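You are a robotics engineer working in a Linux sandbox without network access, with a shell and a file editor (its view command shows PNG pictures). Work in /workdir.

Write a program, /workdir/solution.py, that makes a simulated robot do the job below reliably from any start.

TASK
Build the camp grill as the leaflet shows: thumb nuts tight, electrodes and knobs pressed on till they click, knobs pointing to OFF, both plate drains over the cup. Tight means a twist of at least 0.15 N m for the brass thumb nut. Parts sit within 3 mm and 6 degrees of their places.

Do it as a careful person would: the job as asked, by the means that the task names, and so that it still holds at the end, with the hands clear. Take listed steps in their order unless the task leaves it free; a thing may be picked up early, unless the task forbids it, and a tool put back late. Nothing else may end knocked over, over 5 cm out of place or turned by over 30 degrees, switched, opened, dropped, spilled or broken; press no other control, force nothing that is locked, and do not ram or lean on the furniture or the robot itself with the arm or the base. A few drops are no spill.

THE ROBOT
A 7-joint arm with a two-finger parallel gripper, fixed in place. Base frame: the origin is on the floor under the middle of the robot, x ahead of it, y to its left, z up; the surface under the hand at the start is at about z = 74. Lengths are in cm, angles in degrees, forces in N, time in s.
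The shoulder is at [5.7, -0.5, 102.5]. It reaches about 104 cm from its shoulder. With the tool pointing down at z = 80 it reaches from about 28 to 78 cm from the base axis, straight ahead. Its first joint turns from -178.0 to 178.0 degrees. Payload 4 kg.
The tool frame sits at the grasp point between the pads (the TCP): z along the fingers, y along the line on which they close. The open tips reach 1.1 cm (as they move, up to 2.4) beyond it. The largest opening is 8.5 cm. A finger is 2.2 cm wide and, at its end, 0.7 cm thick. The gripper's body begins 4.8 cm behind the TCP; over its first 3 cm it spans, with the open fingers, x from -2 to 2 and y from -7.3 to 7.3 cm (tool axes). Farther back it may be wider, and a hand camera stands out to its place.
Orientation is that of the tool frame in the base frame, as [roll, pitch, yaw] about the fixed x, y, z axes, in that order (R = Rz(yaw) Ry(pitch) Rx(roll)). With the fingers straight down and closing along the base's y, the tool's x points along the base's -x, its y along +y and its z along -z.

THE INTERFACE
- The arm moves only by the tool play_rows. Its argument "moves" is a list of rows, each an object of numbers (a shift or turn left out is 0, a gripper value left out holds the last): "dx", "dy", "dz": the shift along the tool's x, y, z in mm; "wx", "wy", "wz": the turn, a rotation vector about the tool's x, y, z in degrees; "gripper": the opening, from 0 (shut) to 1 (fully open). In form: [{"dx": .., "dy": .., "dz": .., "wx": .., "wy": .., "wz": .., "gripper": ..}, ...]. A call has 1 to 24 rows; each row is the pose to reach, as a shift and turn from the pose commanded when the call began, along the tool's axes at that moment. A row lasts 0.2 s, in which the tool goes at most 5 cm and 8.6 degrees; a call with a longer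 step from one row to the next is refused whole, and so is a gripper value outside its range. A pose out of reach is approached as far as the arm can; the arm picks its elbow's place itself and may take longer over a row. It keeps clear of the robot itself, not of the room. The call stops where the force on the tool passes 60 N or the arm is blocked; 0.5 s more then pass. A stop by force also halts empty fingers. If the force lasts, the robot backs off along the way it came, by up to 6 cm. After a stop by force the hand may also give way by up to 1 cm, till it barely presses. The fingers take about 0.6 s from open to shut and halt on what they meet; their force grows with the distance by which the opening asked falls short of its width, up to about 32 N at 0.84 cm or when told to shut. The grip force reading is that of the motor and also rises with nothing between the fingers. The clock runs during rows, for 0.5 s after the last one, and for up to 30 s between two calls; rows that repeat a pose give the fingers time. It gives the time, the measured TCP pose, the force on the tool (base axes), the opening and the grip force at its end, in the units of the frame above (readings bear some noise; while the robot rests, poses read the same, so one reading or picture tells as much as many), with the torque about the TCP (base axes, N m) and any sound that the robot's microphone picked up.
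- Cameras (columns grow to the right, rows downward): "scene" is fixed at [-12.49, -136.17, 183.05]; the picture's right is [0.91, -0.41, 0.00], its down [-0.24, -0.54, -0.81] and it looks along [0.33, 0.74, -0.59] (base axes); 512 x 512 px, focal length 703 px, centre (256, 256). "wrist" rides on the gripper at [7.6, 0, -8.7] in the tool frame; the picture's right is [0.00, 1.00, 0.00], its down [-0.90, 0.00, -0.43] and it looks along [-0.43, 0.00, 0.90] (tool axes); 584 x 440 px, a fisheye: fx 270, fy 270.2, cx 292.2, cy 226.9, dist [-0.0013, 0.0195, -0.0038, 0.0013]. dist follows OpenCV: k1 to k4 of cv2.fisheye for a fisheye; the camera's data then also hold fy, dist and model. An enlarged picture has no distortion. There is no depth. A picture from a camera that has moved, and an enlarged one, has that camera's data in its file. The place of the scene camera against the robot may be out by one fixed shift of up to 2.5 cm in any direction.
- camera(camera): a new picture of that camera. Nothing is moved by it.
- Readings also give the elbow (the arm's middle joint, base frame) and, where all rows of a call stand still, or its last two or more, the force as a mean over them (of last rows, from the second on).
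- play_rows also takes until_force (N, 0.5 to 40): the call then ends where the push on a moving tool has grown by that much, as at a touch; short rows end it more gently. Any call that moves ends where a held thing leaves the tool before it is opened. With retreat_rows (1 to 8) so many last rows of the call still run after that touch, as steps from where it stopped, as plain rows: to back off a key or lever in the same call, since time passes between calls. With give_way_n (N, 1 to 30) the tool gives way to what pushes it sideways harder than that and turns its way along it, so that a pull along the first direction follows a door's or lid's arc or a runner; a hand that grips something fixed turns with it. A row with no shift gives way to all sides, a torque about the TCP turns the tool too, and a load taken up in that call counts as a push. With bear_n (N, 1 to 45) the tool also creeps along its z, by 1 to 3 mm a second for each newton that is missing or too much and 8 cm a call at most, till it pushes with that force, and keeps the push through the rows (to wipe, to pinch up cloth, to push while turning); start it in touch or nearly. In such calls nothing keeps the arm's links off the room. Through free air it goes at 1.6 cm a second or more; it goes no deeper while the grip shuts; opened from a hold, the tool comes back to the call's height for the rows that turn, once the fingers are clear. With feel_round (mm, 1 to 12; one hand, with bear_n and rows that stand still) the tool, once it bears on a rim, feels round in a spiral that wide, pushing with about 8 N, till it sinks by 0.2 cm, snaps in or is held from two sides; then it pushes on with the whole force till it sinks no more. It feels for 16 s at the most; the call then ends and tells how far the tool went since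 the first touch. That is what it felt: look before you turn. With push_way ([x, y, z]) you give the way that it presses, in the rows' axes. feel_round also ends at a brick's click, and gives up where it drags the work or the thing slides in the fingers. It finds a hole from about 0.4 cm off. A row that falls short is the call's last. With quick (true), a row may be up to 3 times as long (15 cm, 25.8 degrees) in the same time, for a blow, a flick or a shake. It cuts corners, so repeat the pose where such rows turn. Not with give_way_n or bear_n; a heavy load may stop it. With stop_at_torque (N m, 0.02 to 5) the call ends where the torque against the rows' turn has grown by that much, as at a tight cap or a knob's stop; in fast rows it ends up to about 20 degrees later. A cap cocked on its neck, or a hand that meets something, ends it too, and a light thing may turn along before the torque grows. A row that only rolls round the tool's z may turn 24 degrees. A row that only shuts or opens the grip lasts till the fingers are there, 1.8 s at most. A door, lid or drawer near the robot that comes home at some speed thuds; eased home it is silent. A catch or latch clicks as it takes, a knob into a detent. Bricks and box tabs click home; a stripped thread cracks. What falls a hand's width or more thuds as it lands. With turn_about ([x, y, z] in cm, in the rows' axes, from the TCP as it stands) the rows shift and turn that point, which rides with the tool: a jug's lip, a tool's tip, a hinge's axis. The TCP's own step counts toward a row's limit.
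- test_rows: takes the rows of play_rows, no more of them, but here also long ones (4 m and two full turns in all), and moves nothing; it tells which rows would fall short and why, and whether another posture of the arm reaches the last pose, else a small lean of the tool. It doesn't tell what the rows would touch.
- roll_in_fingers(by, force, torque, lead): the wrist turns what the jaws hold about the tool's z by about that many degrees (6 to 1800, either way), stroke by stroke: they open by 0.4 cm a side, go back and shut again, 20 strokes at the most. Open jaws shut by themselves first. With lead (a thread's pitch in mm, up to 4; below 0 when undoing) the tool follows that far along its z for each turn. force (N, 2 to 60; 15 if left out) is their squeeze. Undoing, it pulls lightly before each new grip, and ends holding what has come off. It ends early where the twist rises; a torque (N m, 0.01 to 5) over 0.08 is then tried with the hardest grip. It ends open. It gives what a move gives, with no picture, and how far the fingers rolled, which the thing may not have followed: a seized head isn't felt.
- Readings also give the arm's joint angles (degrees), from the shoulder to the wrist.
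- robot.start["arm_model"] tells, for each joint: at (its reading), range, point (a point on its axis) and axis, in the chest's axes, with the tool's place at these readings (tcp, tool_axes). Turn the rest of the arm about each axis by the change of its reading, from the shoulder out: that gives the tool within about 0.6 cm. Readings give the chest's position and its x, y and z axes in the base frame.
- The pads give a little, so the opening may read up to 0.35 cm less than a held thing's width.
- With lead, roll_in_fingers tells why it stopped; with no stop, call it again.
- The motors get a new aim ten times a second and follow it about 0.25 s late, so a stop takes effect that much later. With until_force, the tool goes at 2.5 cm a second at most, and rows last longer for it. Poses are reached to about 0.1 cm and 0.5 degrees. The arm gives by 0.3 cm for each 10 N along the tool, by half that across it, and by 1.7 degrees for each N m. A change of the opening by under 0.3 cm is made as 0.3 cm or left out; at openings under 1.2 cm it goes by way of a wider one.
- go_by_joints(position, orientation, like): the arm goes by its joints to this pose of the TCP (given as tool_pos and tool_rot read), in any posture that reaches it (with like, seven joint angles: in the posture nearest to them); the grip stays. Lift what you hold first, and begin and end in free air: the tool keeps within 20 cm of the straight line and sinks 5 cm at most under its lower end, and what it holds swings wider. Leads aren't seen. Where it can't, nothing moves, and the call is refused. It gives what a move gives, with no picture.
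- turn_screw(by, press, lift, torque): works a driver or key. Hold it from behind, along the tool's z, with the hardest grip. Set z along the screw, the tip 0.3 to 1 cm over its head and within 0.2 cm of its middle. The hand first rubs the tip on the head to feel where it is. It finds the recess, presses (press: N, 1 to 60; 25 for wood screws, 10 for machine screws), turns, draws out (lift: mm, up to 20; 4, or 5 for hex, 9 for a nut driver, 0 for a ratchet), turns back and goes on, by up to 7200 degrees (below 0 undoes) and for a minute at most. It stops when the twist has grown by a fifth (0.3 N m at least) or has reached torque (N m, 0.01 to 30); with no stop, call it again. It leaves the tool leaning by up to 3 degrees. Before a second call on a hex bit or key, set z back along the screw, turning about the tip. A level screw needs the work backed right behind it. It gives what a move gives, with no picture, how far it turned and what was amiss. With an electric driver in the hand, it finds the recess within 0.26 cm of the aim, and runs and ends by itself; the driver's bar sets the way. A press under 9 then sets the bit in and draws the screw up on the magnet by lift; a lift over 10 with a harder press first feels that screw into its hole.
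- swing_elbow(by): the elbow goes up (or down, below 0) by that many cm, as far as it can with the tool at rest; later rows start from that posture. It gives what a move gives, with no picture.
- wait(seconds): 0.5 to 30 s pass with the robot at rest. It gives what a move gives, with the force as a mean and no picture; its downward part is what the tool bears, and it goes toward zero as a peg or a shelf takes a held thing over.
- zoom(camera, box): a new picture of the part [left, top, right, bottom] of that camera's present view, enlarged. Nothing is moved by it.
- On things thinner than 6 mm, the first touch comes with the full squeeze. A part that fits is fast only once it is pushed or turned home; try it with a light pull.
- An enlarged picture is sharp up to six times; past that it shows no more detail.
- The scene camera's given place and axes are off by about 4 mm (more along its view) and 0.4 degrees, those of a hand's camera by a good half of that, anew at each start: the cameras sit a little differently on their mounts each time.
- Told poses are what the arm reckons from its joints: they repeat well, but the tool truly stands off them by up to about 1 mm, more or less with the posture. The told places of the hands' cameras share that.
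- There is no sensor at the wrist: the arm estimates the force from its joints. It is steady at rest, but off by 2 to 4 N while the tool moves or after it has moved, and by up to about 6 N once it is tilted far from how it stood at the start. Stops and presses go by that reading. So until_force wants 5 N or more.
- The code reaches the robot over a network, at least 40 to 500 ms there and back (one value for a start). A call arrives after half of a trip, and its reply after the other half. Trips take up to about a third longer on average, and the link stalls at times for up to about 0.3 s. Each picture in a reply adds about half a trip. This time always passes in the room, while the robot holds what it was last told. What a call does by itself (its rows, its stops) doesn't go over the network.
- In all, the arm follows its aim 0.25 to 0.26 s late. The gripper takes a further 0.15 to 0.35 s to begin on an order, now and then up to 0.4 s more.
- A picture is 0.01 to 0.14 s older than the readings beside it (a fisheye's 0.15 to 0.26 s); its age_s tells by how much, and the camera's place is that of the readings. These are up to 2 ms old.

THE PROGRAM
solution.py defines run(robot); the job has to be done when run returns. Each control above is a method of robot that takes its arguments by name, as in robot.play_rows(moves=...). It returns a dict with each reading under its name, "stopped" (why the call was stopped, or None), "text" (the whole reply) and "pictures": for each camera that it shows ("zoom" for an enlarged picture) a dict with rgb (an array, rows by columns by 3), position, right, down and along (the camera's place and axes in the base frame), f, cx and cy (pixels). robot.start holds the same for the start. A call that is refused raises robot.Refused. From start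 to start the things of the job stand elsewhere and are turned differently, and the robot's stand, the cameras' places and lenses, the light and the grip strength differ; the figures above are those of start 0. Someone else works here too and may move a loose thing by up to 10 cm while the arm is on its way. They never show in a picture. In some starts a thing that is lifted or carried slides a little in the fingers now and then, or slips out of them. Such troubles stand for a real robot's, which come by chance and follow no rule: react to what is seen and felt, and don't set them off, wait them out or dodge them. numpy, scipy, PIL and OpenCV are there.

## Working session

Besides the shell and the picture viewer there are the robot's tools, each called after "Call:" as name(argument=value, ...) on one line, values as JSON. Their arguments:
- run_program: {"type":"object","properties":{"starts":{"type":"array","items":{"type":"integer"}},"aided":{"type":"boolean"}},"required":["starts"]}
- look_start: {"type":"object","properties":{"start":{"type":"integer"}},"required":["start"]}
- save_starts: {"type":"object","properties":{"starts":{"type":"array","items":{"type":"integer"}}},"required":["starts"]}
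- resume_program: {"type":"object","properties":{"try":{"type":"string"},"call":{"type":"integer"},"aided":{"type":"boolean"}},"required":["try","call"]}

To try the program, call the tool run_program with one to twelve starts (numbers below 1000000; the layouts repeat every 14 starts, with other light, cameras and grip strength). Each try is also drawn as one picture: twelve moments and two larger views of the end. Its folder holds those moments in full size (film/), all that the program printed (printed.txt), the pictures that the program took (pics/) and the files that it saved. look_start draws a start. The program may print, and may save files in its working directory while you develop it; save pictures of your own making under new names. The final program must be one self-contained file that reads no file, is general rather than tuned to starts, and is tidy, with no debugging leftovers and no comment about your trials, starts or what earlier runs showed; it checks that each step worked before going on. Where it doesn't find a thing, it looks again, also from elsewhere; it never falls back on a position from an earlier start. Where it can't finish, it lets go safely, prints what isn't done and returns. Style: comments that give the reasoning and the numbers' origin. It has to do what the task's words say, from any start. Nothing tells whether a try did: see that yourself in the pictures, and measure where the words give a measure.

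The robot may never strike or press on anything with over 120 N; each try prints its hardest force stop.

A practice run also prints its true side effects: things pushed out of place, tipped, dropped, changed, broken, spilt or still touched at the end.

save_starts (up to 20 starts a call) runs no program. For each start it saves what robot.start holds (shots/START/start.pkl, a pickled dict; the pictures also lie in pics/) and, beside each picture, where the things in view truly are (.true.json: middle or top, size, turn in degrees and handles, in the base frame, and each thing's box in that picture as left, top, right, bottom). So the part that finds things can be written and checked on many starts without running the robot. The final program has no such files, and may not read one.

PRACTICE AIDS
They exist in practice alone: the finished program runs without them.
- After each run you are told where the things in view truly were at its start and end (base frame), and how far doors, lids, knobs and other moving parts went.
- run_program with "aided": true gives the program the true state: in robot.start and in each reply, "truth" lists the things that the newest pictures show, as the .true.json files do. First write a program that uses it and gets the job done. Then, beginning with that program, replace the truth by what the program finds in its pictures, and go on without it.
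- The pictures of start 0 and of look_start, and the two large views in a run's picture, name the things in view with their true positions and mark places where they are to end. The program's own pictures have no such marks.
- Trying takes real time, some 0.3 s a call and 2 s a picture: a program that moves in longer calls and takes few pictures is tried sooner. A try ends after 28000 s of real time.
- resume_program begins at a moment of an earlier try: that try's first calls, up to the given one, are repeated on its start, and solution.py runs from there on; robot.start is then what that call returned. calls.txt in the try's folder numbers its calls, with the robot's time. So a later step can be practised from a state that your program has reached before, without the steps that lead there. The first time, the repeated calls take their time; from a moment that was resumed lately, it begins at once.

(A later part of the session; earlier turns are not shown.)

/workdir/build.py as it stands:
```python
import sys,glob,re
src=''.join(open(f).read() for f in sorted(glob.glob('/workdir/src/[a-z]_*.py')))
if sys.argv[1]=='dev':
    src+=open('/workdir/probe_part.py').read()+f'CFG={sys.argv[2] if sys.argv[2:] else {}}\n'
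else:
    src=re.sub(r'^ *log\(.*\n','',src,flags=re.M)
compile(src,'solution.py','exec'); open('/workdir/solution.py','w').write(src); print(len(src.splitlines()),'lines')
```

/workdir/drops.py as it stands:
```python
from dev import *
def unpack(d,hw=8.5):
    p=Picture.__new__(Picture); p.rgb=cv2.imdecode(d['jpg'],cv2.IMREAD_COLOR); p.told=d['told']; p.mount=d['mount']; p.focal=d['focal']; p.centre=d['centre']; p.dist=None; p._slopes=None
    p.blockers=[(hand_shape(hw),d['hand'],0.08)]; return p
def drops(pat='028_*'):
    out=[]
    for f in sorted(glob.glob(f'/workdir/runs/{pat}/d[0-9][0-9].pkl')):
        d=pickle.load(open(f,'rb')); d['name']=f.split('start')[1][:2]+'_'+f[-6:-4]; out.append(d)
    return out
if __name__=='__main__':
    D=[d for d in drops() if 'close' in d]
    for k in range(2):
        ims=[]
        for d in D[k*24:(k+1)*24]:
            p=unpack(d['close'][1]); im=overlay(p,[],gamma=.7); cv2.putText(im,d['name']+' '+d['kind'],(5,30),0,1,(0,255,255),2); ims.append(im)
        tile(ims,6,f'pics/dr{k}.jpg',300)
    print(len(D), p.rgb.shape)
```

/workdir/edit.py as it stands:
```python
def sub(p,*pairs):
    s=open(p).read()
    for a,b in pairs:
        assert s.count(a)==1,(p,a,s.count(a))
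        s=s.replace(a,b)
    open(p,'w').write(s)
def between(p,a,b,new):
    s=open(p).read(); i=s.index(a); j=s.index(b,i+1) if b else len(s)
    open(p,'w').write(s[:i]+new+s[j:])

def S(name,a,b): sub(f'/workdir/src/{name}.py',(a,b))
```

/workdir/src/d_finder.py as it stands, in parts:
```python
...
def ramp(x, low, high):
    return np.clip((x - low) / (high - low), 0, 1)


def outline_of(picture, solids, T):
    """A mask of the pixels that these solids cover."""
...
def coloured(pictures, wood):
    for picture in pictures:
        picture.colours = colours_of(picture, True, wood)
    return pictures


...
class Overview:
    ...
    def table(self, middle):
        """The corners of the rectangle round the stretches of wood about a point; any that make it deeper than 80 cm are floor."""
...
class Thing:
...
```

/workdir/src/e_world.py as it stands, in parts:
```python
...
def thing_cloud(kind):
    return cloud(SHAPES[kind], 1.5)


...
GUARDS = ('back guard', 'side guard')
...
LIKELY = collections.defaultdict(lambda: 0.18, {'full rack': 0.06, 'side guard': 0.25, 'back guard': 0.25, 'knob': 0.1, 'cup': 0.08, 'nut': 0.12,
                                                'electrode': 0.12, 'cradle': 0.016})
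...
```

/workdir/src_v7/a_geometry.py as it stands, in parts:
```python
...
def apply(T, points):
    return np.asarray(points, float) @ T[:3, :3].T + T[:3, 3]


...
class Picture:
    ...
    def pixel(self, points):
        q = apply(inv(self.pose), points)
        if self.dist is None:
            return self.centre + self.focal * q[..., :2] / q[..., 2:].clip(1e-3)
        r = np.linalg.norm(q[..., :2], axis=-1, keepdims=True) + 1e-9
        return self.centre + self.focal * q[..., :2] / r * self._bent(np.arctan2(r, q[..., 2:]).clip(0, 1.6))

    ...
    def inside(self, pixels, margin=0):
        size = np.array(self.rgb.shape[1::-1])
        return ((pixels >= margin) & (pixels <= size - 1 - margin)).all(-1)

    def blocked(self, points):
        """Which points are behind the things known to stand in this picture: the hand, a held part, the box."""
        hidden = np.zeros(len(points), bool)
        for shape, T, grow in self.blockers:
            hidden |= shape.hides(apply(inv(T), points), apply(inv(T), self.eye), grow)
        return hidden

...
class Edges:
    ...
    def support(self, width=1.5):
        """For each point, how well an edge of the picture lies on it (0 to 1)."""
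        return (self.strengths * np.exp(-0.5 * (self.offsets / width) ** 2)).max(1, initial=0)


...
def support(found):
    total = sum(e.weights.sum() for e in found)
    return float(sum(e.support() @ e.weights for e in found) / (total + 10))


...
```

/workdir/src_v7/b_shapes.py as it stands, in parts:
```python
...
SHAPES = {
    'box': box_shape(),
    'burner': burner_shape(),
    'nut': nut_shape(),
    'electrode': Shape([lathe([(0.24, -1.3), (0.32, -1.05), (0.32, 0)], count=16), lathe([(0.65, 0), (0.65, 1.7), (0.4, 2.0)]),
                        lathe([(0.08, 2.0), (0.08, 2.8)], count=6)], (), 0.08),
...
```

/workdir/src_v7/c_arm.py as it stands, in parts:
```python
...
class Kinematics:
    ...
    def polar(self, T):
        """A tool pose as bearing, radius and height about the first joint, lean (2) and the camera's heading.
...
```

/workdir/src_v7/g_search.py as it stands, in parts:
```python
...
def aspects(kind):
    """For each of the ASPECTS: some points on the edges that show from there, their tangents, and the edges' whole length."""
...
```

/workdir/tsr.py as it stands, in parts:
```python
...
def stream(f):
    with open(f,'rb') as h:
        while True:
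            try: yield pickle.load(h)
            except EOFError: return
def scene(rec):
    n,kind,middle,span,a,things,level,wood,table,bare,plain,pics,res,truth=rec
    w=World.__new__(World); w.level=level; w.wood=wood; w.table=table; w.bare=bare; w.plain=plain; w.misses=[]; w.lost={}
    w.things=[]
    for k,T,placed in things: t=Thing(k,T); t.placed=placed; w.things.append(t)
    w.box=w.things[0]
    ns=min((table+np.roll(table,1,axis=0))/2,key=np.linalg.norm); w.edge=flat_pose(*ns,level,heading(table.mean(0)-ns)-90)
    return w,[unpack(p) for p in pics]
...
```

```bash
cd /workdir && cat > /tmp/ed2.py <<'EOF'
from edit import *
S('i_job', """        rolled = total = 0.0

        def roll(""", """        first = self.model.polar(centred)[5] - 90  # half turns from here lie in the middle of the last joint's range
        rolled = total = 0.0

        def roll(""")
S('i_job', "roll(-60 * round((rolled + 75) / 60))  # back by whole lobes", "roll(60 * round((first - rolled) / 60))  # back by whole lobes")
EOF
PYTHONPATH=.:$PYTHONPATH python3 /tmp/ed2.py
cat > tph.py <<'EOF'
# colour share of the finds in recorded searches
from tsr import *
def share(kind, thing, pics):
    shape=SHAPES[kind]; pts=thing_cloud(kind); out=[]
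    for p in pics:
        P=apply(thing.pose,pts)
        # pull the points slightly inward
        px=p.pixel(P); free=p.inside(px)&~p.blocked(P)
        m=outline_of(p,shape.solids,thing.pose)
        m=cv2.erode(m,np.ones((5,5)))>0
        if not m.any(): continue
        out.append((p.colours['wood'][m].mean(), p.colours['brass' if kind=='nut' else 'neutral'][m].mean(), free.mean()))
    return np.mean(out,0) if out else np.zeros(3)
for run in sys.argv[1:]:
    f=f'/workdir/runs/{run}/searches.pkl'
    if not os.path.exists(f): continue
    for rec in stream(f):
        n,kind,middle,span,a=rec[:5]
        if not rec[12] or rec[12][0][0]<0.15: continue
        w,pics=scene(rec); coloured(pics,w.wood)
        s,T=rec[12][0]
        t=T if isinstance(T,Thing) else Thing(kind,T)
        for p in pics: p.blockers[1:]=[(o.shape,o.pose,0.03) for o in w.things]
        tr=[x for x in (rec[13] or []) if kind.split()[0] in x['name']]
        d=min([np.linalg.norm(np.array(x['centre'])-t.middle) for x in tr],default=-1)
        print(run,n,kind,round(span,1),'ev %.2f'%s,'d %.1f'%d,'wood %.2f own %.2f free %.2f'%tuple(share(kind,t,pics)),flush=True)
EOF
PYTHONPATH=.:$PYTHONPATH timeout 500 python3 tph.py 045_start76 045_start67 045_start69 045_start71 045_start77 038_start17 038_start18 2>&1 | tail -150
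```

```text
038_start17 557 tent 2.8 ev 0.41 d 0.2 wood 0.00 own 0.99 free 0.96
038_start17 568 tent 2.8 ev 0.37 d 0.2 wood 0.00 own 0.98 free 0.92
038_start17 579 tent 2.9 ev 0.41 d 0.2 wood 0.00 own 0.99 free 0.91
038_start17 592 tent 1.5 ev 0.32 d 0.2 wood 0.00 own 0.99 free 0.91
038_start17 603 tent 2.9 ev 0.32 d 0.2 wood 0.00 own 0.99 free 0.92
038_start17 614 tent 2.8 ev 0.28 d 0.2 wood 0.00 own 0.99 free 0.88
038_start17 625 tent 2.9 ev 0.28 d 0.2 wood 0.00 own 0.98 free 0.88
038_start17 638 tent 1.5 ev 0.31 d 0.2 wood 0.00 own 0.98 free 0.83
038_start17 649 tent 2.8 ev 0.33 d 0.2 wood 0.00 own 0.98 free 0.83
038_start17 660 tent 2.9 ev 0.39 d 0.2 wood 0.00 own 0.98 free 0.83
038_start17 671 tent 2.9 ev 0.32 d 0.2 wood 0.00 own 0.98 free 0.88
038_start17 700 knob 15 ev 1.20 d 0.2 wood 0.00 own 0.99 free 1.00
038_start17 706 knob 1.5 ev 1.56 d 0.1 wood 0.00 own 0.99 free 1.00
038_start17 712 knob 1.5 ev 1.53 d 0.1 wood 0.00 own 0.99 free 1.00
038_start17 752 knob 15 ev 1.35 d 32.3 wood 0.00 own 0.98 free 1.00
038_start17 758 knob 1.5 ev 1.90 d 32.2 wood 0.02 own 0.93 free 1.00
038_start17 764 knob 1.5 ev 1.82 d 32.2 wood 0.03 own 0.93 free 1.00
038_start17 803 cup 15 ev 0.44 d 0.3 wood 0.07 own 0.91 free 1.00
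038_start17 809 cup 1.5 ev 0.91 d 0.1 wood 0.05 own 0.94 free 1.00
038_start17 815 cup 1.5 ev 1.06 d 0.1 wood 0.05 own 0.94 free 1.00
038_start17 853 flat plate 15 ev 1.11 d 0.3 wood 0.00 own 0.99 free 1.00
038_start17 859 flat plate 1.5 ev 1.44 d 0.3 wood 0.00 own 0.99 free 1.00
038_start17 865 flat plate 1.5 ev 1.49 d 0.3 wood 0.00 own 1.00 free 1.00
038_start17 905 ribbed plate 15 ev 1.96 d 0.2 wood 0.00 own 0.98 free 1.00
038_start17 911 ribbed plate 1.5 ev 1.87 d 0.2 wood 0.00 own 0.98 free 1.00
038_start17 917 ribbed plate 1.5 ev 2.04 d 0.2 wood 0.00 own 0.99 free 1.00
038_start17 968 back guard 15 ev 0.80 d 0.2 wood 0.00 own 1.00 free 0.94
038_start17 974 back guard 1.5 ev 1.09 d 0.2 wood 0.00 own 1.00 free 1.00
038_start17 980 back guard 1.5 ev 1.09 d 0.2 wood 0.00 own 1.00 free 1.00
038_start17 991 back guard 2.7 ev 0.90 d 0.2 wood 0.00 own 1.00 free 1.00
038_start17 1002 back guard 2.4 ev 1.02 d 0.2 wood 0.00 own 1.00 free 0.90
038_start17 1013 back guard 2.4 ev 0.91 d 0.2 wood 0.00 own 1.00 free 1.00
038_start17 1024 back guard 1.6 ev 0.88 d 0.1 wood 0.00 own 1.00 free 1.00
038_start17 1065 side guard 15 ev 0.70 d 0.2 wood 0.01 own 0.99 free 0.78
038_start17 1071 side guard 1.5 ev 0.80 d 0.1 wood 0.00 own 1.00 free 0.58
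038_start17 1077 side guard 1.5 ev 0.66 d 0.2 wood 0.01 own 0.99 free 0.61
038_start17 1088 side guard 8.1 ev 0.96 d 0.2 wood 0.00 own 1.00 free 1.00
038_start17 1101 side guard 1.5 ev 1.15 d 0.1 wood 0.00 own 1.00 free 0.98
038_start17 1112 side guard 2.3 ev 0.96 d 0.1 wood 0.00 own 1.00 free 1.00
038_start17 1123 side guard 1.9 ev 1.14 d 0.1 wood 0.00 own 1.00 free 1.00
038_start17 1164 side guard 15 ev 0.76 d 0.1 wood 0.00 own 1.00 free 0.75
038_start17 1170 side guard 1.5 ev 0.90 d 0.1 wood 0.00 own 1.00 free 0.75
038_start17 1176 side guard 1.5 ev 0.91 d 0.1 wood 0.00 own 1.00 free 0.75
038_start17 1187 side guard 8.1 ev 1.06 d 0.2 wood 0.00 own 1.00 free 1.00
038_start17 1200 side guard 1.5 ev 0.87 d 0.2 wood 0.00 own 1.00 free 1.00
038_start17 1211 side guard 2.0 ev 0.91 d 0.1 wood 0.00 own 1.00 free 1.00
038_start17 1222 side guard 1.5 ev 1.10 d 0.1 wood 0.00 own 1.00 free 1.00
038_start18 48 burner 15 ev 0.69 d 0.4 wood 0.01 own 0.95 free 0.94
038_start18 54 burner 1.5 ev 0.83 d 0.1 wood 0.00 own 0.96 free 0.71
038_start18 60 burner 1.5 ev 0.85 d 0.1 wood 0.00 own 0.96 free 0.73
038_start18 71 burner 2.9 ev 0.65 d 0.1 wood 0.00 own 0.96 free 0.71
038_start18 83 burner 2.8 ev 0.58 d 0.1 wood 0.00 own 0.94 free 0.75
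038_start18 94 burner 2.8 ev 0.70 d 0.1 wood 0.00 own 0.94 free 0.76
038_start18 108 burner 1.5 ev 0.46 d 0.3 wood 0.00 own 0.94 free 0.66
038_start18 119 burner 2.9 ev 0.66 d 0.1 wood 0.01 own 0.94 free 0.81
038_start18 130 burner 2.9 ev 0.62 d 0.1 wood 0.00 own 0.94 free 0.78
038_start18 141 burner 2.8 ev 0.62 d 0.1 wood 0.00 own 0.95 free 0.76
038_start18 154 burner 1.5 ev 0.75 d 0.1 wood 0.00 own 0.93 free 0.84
038_start18 165 burner 2.9 ev 0.61 d 0.1 wood 0.00 own 0.94 free 0.78
038_start18 177 burner 2.8 ev 0.59 d 0.2 wood 0.00 own 0.94 free 0.76
038_start18 189 burner 2.8 ev 0.62 d 0.5 wood 0.00 own 0.94 free 0.65
038_start18 214 nut 15 ev 0.92 d 0.2 wood 0.00 own 0.75 free 1.00
038_start18 220 nut 1.5 ev 1.19 d 0.1 wood 0.01 own 0.89 free 1.00
038_start18 226 nut 1.5 ev 1.21 d 0.2 wood 0.01 own 0.88 free 1.00
038_start18 249 nut 1.5 ev 0.54 d 0.1 wood 0.01 own 0.87 free 1.00
038_start18 273 nut 1.5 ev 0.69 d 0.2 wood 0.02 own 0.90 free 1.00
038_start18 377 nut 15 ev 0.60 d 0.2 wood 0.00 own 0.88 free 1.00
038_start18 383 nut 1.5 ev 0.68 d 0.2 wood 0.01 own 0.86 free 1.00
038_start18 389 nut 1.5 ev 0.70 d 0.1 wood 0.01 own 0.86 free 1.00
038_start18 502 electrode 15 ev 0.54 d 0.4 wood 0.00 own 1.00 free 0.94
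038_start18 508 electrode 1.5 ev 1.32 d 0.4 wood 0.00 own 1.00 free 1.00
038_start18 514 electrode 1.5 ev 1.24 d 0.4 wood 0.00 own 1.00 free 0.92
038_start18 538 electrode 1.5 ev 0.79 d 0.5 wood 0.08 own 0.92 free 1.00
038_start18 579 electrode 15 ev 0.30 d 0.8 wood 0.00 own 1.00 free 0.97
038_start18 585 electrode 1.5 ev 0.61 d 0.4 wood 0.00 own 1.00 free 0.75
038_start18 591 electrode 1.5 ev 0.72 d 0.4 wood 0.00 own 1.00 free 0.74
038_start18 602 electrode 2.9 ev 0.87 d 0.5 wood 0.00 own 1.00 free 0.86
038_start18 614 electrode 1.5 ev 0.66 d 0.4 wood 0.00 own 1.00 free 0.69
038_start18 627 electrode 1.5 ev 0.71 d 0.4 wood 0.00 own 1.00 free 0.69
038_start18 653 tent 15 ev 0.49 d 0.1 wood 0.00 own 0.99 free 1.00
038_start18 661 tent 1.5 ev 0.71 d 0.1 wood 0.00 own 0.99 free 1.00
038_start18 669 tent 1.5 ev 0.71 d 0.1 wood 0.00 own 0.99 free 1.00
038_start18 704 tent 15 ev 0.45 d 0.2 wood 0.00 own 0.96 free 1.00
038_start18 710 tent 1.5 ev 1.01 d 0.2 wood 0.01 own 0.97 free 1.00
038_start18 716 tent 1.5 ev 1.05 d 0.2 wood 0.00 own 0.96 free 1.00
038_start18 740 tent 1.5 ev 0.42 d 0.2 wood 0.26 own 0.21 free 1.00
038_start18 779 knob 15 ev 1.37 d 0.2 wood 0.00 own 0.96 free 1.00
038_start18 785 knob 1.5 ev 1.80 d 0.2 wood 0.01 own 0.97 free 1.00
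038_start18 791 knob 1.5 ev 1.82 d 0.2 wood 0.01 own 0.97 free 1.00
038_start18 834 knob 15 ev 1.44 d 61.1 wood 0.00 own 0.96 free 1.00
038_start18 840 knob 1.5 ev 1.84 d 61.1 wood 0.01 own 0.96 free 1.00
038_start18 846 knob 1.5 ev 1.95 d 61.1 wood 0.01 own 0.96 free 1.00
038_start18 864 knob 15 ev 1.05 d 20.0 wood 0.00 own 0.98 free 1.00
038_start18 870 knob 1.5 ev 1.14 d 19.9 wood 0.00 own 0.98 free 1.00
038_start18 876 knob 1.5 ev 1.05 d 20.0 wood 0.00 own 0.98 free 1.00
038_start18 898 knob 1.5 ev 1.89 d 42.0 wood 0.02 own 0.95 free 1.00
038_start18 938 cup 15 ev 0.43 d 0.1 wood 0.06 own 0.91 free 1.00
038_start18 944 cup 1.5 ev 0.92 d 0.1 wood 0.05 own 0.94 free 1.00
038_start18 950 cup 1.5 ev 1.06 d 0.1 wood 0.05 own 0.94 free 1.00
038_start18 1006 flat plate 15 ev 0.54 d 0.2 wood 0.00 own 0.98 free 1.00
038_start18 1012 flat plate 1.5 ev 0.89 d 0.2 wood 0.00 own 0.99 free 0.99
038_start18 1018 flat plate 1.5 ev 0.89 d 0.2 wood 0.00 own 0.99 free 0.99
038_start18 1051 ribbed plate 1.5 ev 2.31 d 0.1 wood 0.00 own 0.98 free 1.00
038_start18 1073 ribbed plate 15 ev 1.85 d 0.1 wood 0.00 own 0.98 free 0.96
038_start18 1079 ribbed plate 1.5 ev 2.20 d 0.2 wood 0.00 own 0.99 free 0.98
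038_start18 1085 ribbed plate 1.5 ev 2.15 d 0.1 wood 0.00 own 0.99 free 0.98
038_start18 1126 back guard 15 ev 0.86 d 0.2 wood 0.00 own 1.00 free 1.00
038_start18 1132 back guard 1.5 ev 1.07 d 0.1 wood 0.00 own 1.00 free 1.00
038_start18 1138 back guard 1.5 ev 1.06 d 0.2 wood 0.00 own 1.00 free 1.00
038_start18 1150 back guard 2.5 ev 0.87 d 0.2 wood 0.00 own 1.00 free 0.97
038_start18 1161 back guard 2.0 ev 1.06 d 0.1 wood 0.00 own 1.00 free 1.00
038_start18 1172 back guard 1.5 ev 1.22 d 0.2 wood 0.00 own 1.00 free 1.00
038_start18 1183 back guard 1.9 ev 1.06 d 0.2 wood 0.00 own 1.00 free 1.00
038_start18 1217 side guard 1.5 ev 0.42 d 0.1 wood 0.82 own 0.12 free 0.79
038_start18 1228 side guard 2.9 ev 0.65 d 0.2 wood 0.55 own 0.39 free 0.94
038_start18 1241 side guard 2.9 ev 0.62 d 0.2 wood 0.59 own 0.37 free 0.94
038_start18 1252 side guard 2.9 ev 0.64 d 0.1 wood 0.60 own 0.14 free 0.80
038_start18 1263 side guard 2.8 ev 0.73 d 0.1 wood 0.55 own 0.17 free 0.85
038_start18 1275 side guard 2.9 ev 0.75 d 0.2 wood 0.59 own 0.22 free 0.87
038_start18 1287 side guard 2.9 ev 0.66 d 0.2 wood 0.63 own 0.19 free 0.81
038_start18 1300 side guard 2.9 ev 0.62 d 0.2 wood 0.62 own 0.13 free 0.89
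038_start18 1311 side guard 2.8 ev 0.63 d 0.2 wood 0.62 own 0.17 free 0.83
038_start18 1324 side guard 1.5 ev 0.73 d 0.2 wood 0.69 own 0.15 free 0.82
038_start18 1343 side guard 15 ev 1.04 d 0.2 wood 0.00 own 1.00 free 1.00
038_start18 1349 side guard 1.5 ev 1.22 d 0.2 wood 0.00 own 1.00 free 1.00
038_start18 1355 side guard 1.5 ev 1.22 d 0.2 wood 0.00 own 1.00 free 1.00
038_start18 1366 side guard 2.6 ev 0.92 d 0.1 wood 0.00 own 1.00 free 1.00
038_start18 1377 side guard 1.7 ev 1.10 d 0.1 wood 0.00 own 1.00 free 1.00
038_start18 1388 side guard 1.9 ev 1.01 d 0.2 wood 0.00 own 1.00 free 1.00
038_start18 1422 side guard 1.5 ev 0.57 d 0.1 wood 0.49 own 0.49 free 0.92
038_start18 1441 side guard 15 ev 0.68 d 0.2 wood 0.00 own 1.00 free 1.00
038_start18 1447 side guard 1.5 ev 0.80 d 0.2 wood 0.00 own 1.00 free 1.00
038_start18 1453 side guard 1.5 ev 0.81 d 0.2 wood 0.00 own 1.00 free 1.00
038_start18 1464 side guard 5.9 ev 0.70 d 0.2 wood 0.00 own 1.00 free 1.00
038_start18 1475 side guard 4.2 ev 0.75 d 0.2 wood 0.00 own 1.00 free 1.00
038_start18 1486 side guard 4.3 ev 0.74 d 0.2 wood 0.00 own 1.00 free 1.00
038_start18 1497 side guard 4.2 ev 0.75 d 0.2 wood 0.00 own 1.00 free 1.00
038_start18 1508 side guard 4.2 ev 0.73 d 0.1 wood 0.00 own 1.00 free 0.97
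038_start18 1519 side guard 4.2 ev 0.75 d 0.2 wood 0.00 own 1.00 free 1.00
038_start18 1530 side guard 4.3 ev 0.74 d 0.2 wood 0.00 own 1.00 free 0.99
038_start18 1541 side guard 4.3 ev 0.75 d 0.2 wood 0.00 own 1.00 free 1.00
038_start18 1554 side guard 1.5 ev 0.72 d 0.2 wood 0.00 own 1.00 free 1.00
038_start18 1565 side guard 4.2 ev 0.75 d 0.2 wood 0.00 own 1.00 free 1.00
038_start18 1576 side guard 4.3 ev 0.72 d 0.2 wood 0.00 own 1.00 free 0.99
038_start18 1587 side guard 4.2 ev 0.75 d 0.2 wood 0.00 own 1.00 free 1.00
038_start18 1598 side guard 4.3 ev 0.72 d 0.2 wood 0.00 own 1.00 free 1.00
038_start18 1609 side guard 4.2 ev 0.74 d 0.2 wood 0.00 own 1.00 free 1.00
038_start18 1620 side guard 4.3 ev 0.73 d 0.2 wood 0.00 own 1.00 free 1.00
038_start18 1631 side guard 4.2 ev 0.75 d 0.1 wood 0.00 own 1.00 free 1.00
038_start18 1643 side guard 4.3 ev 0.72 d 0.2 wood 0.00 own 1.00 free 1.00
```

```bash
cd /workdir && PYTHONPATH=.:$PYTHONPATH timeout 570 python3 tph.py 045_start76 045_start67 045_start69 045_start71 045_start77 045_start75 045_start66 038_start22 038_start25 $(ls runs | grep -E "^(036|037|039|040|041|042|043|044)") > /tmp/ph.txt 2>&1; grep 045_start76 /tmp/ph.txt; echo; awk '{for(i=1;i<=NF;i++) if($i=="own" && $(i+1)<0.8) print}' /tmp/ph.txt | cut -c1-100 | head -50; wc -l /tmp/ph.txt
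```

```text
045_start76 61 burner 15 ev 0.27 d -1.0 wood 0.69 own 0.06 free 0.53
045_start76 67 burner 1.5 ev 0.29 d -1.0 wood 0.68 own 0.03 free 0.78
045_start76 73 burner 1.5 ev 0.38 d -1.0 wood 0.64 own 0.03 free 0.71
045_start76 83 burner 2.9 ev 0.40 d -1.0 wood 0.61 own 0.05 free 0.81
045_start76 95 burner 2.9 ev 1.07 d -1.0 wood 0.09 own 0.81 free 0.90
045_start76 108 burner 1.5 ev 1.15 d -1.0 wood 0.09 own 0.81 free 0.92
045_start76 132 burner 1.5 ev 1.13 d -1.0 wood 0.16 own 0.76 free 1.00
045_start76 181 burner 1.5 ev 0.17 d -1.0 wood 0.77 own 0.12 free 1.00
045_start76 235 burner 15 ev 0.69 d -1.0 wood 0.07 own 0.85 free 1.00
045_start76 241 burner 1.5 ev 1.24 d -1.0 wood 0.12 own 0.79 free 1.00
045_start76 247 burner 1.5 ev 1.23 d -1.0 wood 0.11 own 0.79 free 1.00

045_start76 61 burner 15 ev 0.27 d -1.0 wood 0.69 own 0.06 free 0.53
045_start76 67 burner 1.5 ev 0.29 d -1.0 wood 0.68 own 0.03 free 0.78
045_start76 73 burner 1.5 ev 0.38 d -1.0 wood 0.64 own 0.03 free 0.71
045_start76 83 burner 2.9 ev 0.40 d -1.0 wood 0.61 own 0.05 free 0.81
045_start76 132 burner 1.5 ev 1.13 d -1.0 wood 0.16 own 0.76 free 1.00
045_start76 181 burner 1.5 ev 0.17 d -1.0 wood 0.77 own 0.12 free 1.00
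045_start76 241 burner 1.5 ev 1.24 d -1.0 wood 0.12 own 0.79 free 1.00
045_start76 247 burner 1.5 ev 1.23 d -1.0 wood 0.11 own 0.79 free 1.00
045_start69 93 nut 1.5 ev 0.62 d -1.0 wood 0.03 own 0.79 free 1.00
045_start71 791 side guard 1.5 ev 0.63 d -1.0 wood 0.45 own 0.41 free 0.97
038_start22 166 burner 15 ev 0.19 d 22.3 wood 0.12 own 0.57 free 0.96
038_start22 174 burner 1.5 ev 0.22 d 22.2 wood 0.16 own 0.51 free 0.98
038_start22 180 burner 1.5 ev 0.26 d 22.2 wood 0.13 own 0.49 free 0.97
038_start22 192 burner 1.5 ev 0.25 d 22.3 wood 0.14 own 0.51 free 0.97
038_start22 200 burner 15 ev 0.22 d 22.3 wood 0.15 own 0.35 free 1.00
038_start22 206 burner 1.5 ev 0.33 d 22.6 wood 0.29 own 0.29 free 1.00
038_start22 212 burner 1.5 ev 0.16 d 24.2 wood 0.45 own 0.11 free 1.00
038_start22 373 nut 1.5 ev 0.46 d 0.2 wood 0.01 own 0.78 free 0.96
038_start22 379 nut 1.5 ev 0.39 d 0.2 wood 0.01 own 0.77 free 0.96
038_start25 131 burner 1.5 ev 0.44 d 0.1 wood 0.56 own 0.32 free 1.00
038_start25 783 cup 1.5 ev 0.65 d 0.2 wood 0.54 own 0.46 free 0.82
038_start25 965 back guard 15 ev 0.47 d 0.1 wood 0.46 own 0.53 free 0.81
038_start25 971 back guard 1.5 ev 0.53 d 0.1 wood 0.45 own 0.54 free 0.82
038_start25 977 back guard 1.5 ev 0.53 d 0.1 wood 0.45 own 0.55 free 0.82
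038_start25 1100 side guard 15 ev 0.56 d 0.2 wood 0.26 own 0.62 free 0.99
038_start25 1106 side guard 1.5 ev 0.69 d 0.2 wood 0.27 own 0.58 free 0.99
038_start25 1112 side guard 1.5 ev 0.66 d 0.2 wood 0.28 own 0.58 free 0.99
038_start25 1122 side guard 8.1 ev 0.36 d 0.2 wood 0.32 own 0.65 free 0.93
038_start25 1132 side guard 8.1 ev 0.38 d 0.2 wood 0.26 own 0.72 free 0.92
036_start43 142 nut 1.5 ev 0.56 d -1.0 wood 0.03 own 0.78 free 0.98
036_start44 243 electrode 15 ev 0.18 d -1.0 wood 0.00 own 0.47 free 0.35
036_start44 267 electrode 15 ev 0.20 d -1.0 wood 0.19 own 0.62 free 0.92
036_start44 285 electrode 15 ev 0.19 d -1.0 wood 0.00 own 0.51 free 0.38
036_start44 297 electrode 15 ev 0.20 d -1.0 wood 0.00 own 0.65 free 0.52
037_start53 408 cup 1.5 ev 0.60 d -1.0 wood 0.52 own 0.48 free 0.85
039_start56 586 side guard 15 ev 0.38 d -1.0 wood 0.16 own 0.75 free 0.48
039_start56 598 side guard 1.5 ev 0.40 d -1.0 wood 0.30 own 0.69 free 0.75
039_start60 459 back guard 15 ev 0.78 d -1.0 wood 0.58 own 0.28 free 0.91
039_start60 465 back guard 1.5 ev 0.98 d -1.0 wood 0.52 own 0.32 free 0.97
039_start60 471 back guard 1.5 ev 0.87 d -1.0 wood 0.50 own 0.35 free 0.95
039_start63 41 burner 1.5 ev 0.66 d -1.0 wood 0.24 own 0.70 free 1.00
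039_start63 84 burner 1.5 ev 0.92 d -1.0 wood 0.15 own 0.79 free 1.00
044_start17 84 back guard 1.5 ev 0.20 d 109.7 wood 0.36 own 0.38 free 0.85
044_start17 90 back guard 1.5 ev 0.17 d 111.8 wood 0.47 own 0.31 free 0.83
044_start17 145 back guard 1.5 ev 0.20 d 124.5 wood 0.39 own 0.36 free 0.95
044_start17 151 back guard 15 ev 0.25 d 103.5 wood 0.37 own 0.46 free 0.89
044_start17 157 back guard 1.5 ev 0.22 d 103.1 wood 0.26 own 0.52 free 0.91
044_start17 163 back guard 1.5 ev 0.23 d 102.0 wood 0.49 own 0.34 free 0.90
044_start17 173 back guard 5.9 ev 0.36 d 94.5 wood 0.61 own 0.31 free 0.96
044_start17 183 back guard 8.1 ev 0.60 d 88.9 wood 0.43 own 0.34 free 1.00
304 /tmp/ph.txt
```

```bash
cd /workdir && cat > /tmp/ed3.py <<'EOF'
from edit import *
S('g_search', """        own = cv2.dilate(cv2.blur(picture.colours['brass' if kind == 'nut' else 'neutral'], (3, 3)), np.ones((7, 7)))
        weight = 20 * np.maximum(own, 0.4 * (kind != 'nut'))[..., None]
""", """        self.own = picture.colours['brass' if kind == 'nut' else 'neutral']
        weight = 20 * np.maximum(cv2.dilate(cv2.blur(self.own, (3, 3)), np.ones((7, 7))), 0.4 * (kind != 'nut'))[..., None]
""")
S('g_search', """        return (explained - 0.3 * shape.spacing * edges.weights @ (1 - edges.support())) / aspects(self.kind)[2].mean()
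""", """        # An outline round bare wood has only borrowed its edges; but a guard may be edge on, or mirror the table.
        filled = 1 if self.kind in GUARDS else ramp(cv2.mean(self.own, outline_of(self.picture, shape.solids, T))[0], -0.08, 0.25)
        return filled * (explained - 0.3 * shape.spacing * edges.weights @ (1 - edges.support())) / aspects(self.kind)[2].mean()
""")
EOF
PYTHONPATH=.:$PYTHONPATH python3 /tmp/ed3.py; (PYTHONPATH=.:$PYTHONPATH python3 tsr.py 045_start76 61 67 73 83 95 235 | awk 'NR%7<4') & (PYTHONPATH=.:$PYTHONPATH python3 tsr.py 038_start18 740 579 | cut -c1-150;  PYTHONPATH=.:$PYTHONPATH python3 tsr.py 038_start25 131 783| cut -c1-150) > /tmp/o2.txt; wait; cat /tmp/o2.txt
```

```text
61 burner 15 17s truth []
   0.14 [46.  21.  74.6] 154 low -0.60 edge y 13.6
   0.11 [46.  21.4 74.6] 151 low -0.97 edge y 13.6
   0.05 [32.6  6.6 78.7] 134 low 1.08 edge y 0.3
67 burner 1.5 7s truth []
   0.11 [46.  22.3 75. ] 137 low 0.08 edge y 13.7
   0.10 [46.  20.3 74.6] 50 low -0.55 edge y 13.7
   0.02 [46.3 20.6 74. ] 133 low -1.34 edge y 13.9
73 burner 1.5 7s truth []
   0.15 [46.  20.7 74.8] 100 low -0.36 edge y 13.7
   0.03 [46.3 20.8 74. ] 134 low -1.24 edge y 13.9
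   -0.00 [45.3 20.2 77.8] 93 low -2.12 edge y 12.9
83 burner 2.891891249343857 4s truth []
   0.31 [44.6 22.3 75.7] 3 low 0.54 edge y 12.2
   0.28 [44.5 22.4 75.7] 178 low 0.56 edge y 12.2
   0.10 [44.6 22.2 75.9] 176 low 0.72 edge y 12.2
95 burner 2.9092925400511076 5s truth []
   1.03 [46.7 23.8 75.6] 3 low 0.61 edge y 14.3
   0.50 [46.7 23.8 75.6] 11 low 0.60 edge y 14.3
   0.21 [46.7 24.1 76. ] 11 low -0.04 edge y 14.3
235 burner 15 10s truth []
   0.63 [71.9 14.7 75. ] 2 low -0.06 edge y 39.5
   0.63 [71.9 14.7 75. ] 159 low -0.06 edge y 39.5
   0.25 [71.9 14.7 75. ] 35 low -0.06 edge y 39.5
579 electrode 15 7s truth [([42.8, 17.5, 78.0], 0), ([43.9, 10.7, 76.8], 90)]
   0.38 [44.4 10.8 77. ] 97 low 2.30 edge y 21.7
   0.36 [44.4 10.8 77.1] 100 low 2.28 edge y 21.7
   0.30 [44.3 11.2 76.9] 86 low 2.21 edge y 21.7
   0.23 [44.4 11.  77.2] 79 low 2.42 edge y 21.8
   0.23 [44.4 11.  77.2] 79 low 2.42 edge y 21.8
   0.22 [47.2 12.7 78.2] 99 low 3.43 edge y 24.6
740 tent 1.5 8s truth [([54.0, -21.8, 78.8], 90), ([42.5, 6.7, 79.5], 0)]
   0.34 [ 54.2 -21.9  78.9] 90 low 0.10 edge y 31.5
   0.30 [ 54.2 -21.9  78.9] 90 low 0.10 edge y 31.5
   0.30 [ 54.2 -21.9  78.9] 90 low 0.10 edge y 31.5
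   0.30 [ 54.2 -21.9  78.9] 90 low 0.10 edge y 31.5
   0.18 [ 54.2 -21.9  79.4] 90 low 0.57 edge y 31.5
   0.06 [ 53.2 -22.7  79.2] 104 low 0.32 edge y 30.6
131 burner 1.5 8s truth [([53.8, -38.2, 81.1], 90), ([46.5, 21.0, 78.0], 0)]
   0.34 [ 53.9 -38.1  81.1] 90 low 0.01 edge y 26.0
   0.27 [ 53.9 -38.1  81.1] 90 low 0.01 edge y 26.0
   0.15 [ 53.9 -38.1  81.1] 90 low 0.00 edge y 26.0
   0.15 [ 53.9 -38.1  81.1] 90 low 0.00 edge y 26.0
   0.00 [ 53.8 -38.3  79.7] 89 low -1.40 edge y 25.9
   -0.00 [ 53.8 -38.   84.9] 90 low 3.72 edge y 26.0
783 cup 1.5 8s truth [([58.6, 72.6, 75.8], 0)]
   0.59 [58.6 72.6 75.9] 1 low 0.10 edge y 30.8
   0.51 [58.6 72.6 76. ] 1 low 0.10 edge y 30.8
   0.51 [58.6 72.6 76. ] 1 low 0.10 edge y 30.8
   0.24 [58.6 72.4 75.9] 2 low 0.05 edge y 30.7
   0.19 [58.6 72.6 76.3] 178 low 0.40 edge y 30.8
   0.18 [58.6 72.6 76.3] 178 low 0.40 edge y 30.8
```

```bash
cd /workdir && cat > /tmp/ed4.py <<'EOF'
from edit import *
S('e_world', """                        self.things.append(thing)


def lowered""", """                        self.things.append(thing)
                elif score > LIKELY[look] / 2:
                    self.lost.setdefault(kind, thing.middle)


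def lowered""")
S('e_world', "# for each kind, where one of it was last known to be", "# for each kind, where one of it was last known to be, or may have been glimpsed")
EOF
PYTHONPATH=.:$PYTHONPATH python3 /tmp/ed4.py; cp -r src src_v8; python3 build.py dev "{}"
```

```text
2675 lines
```

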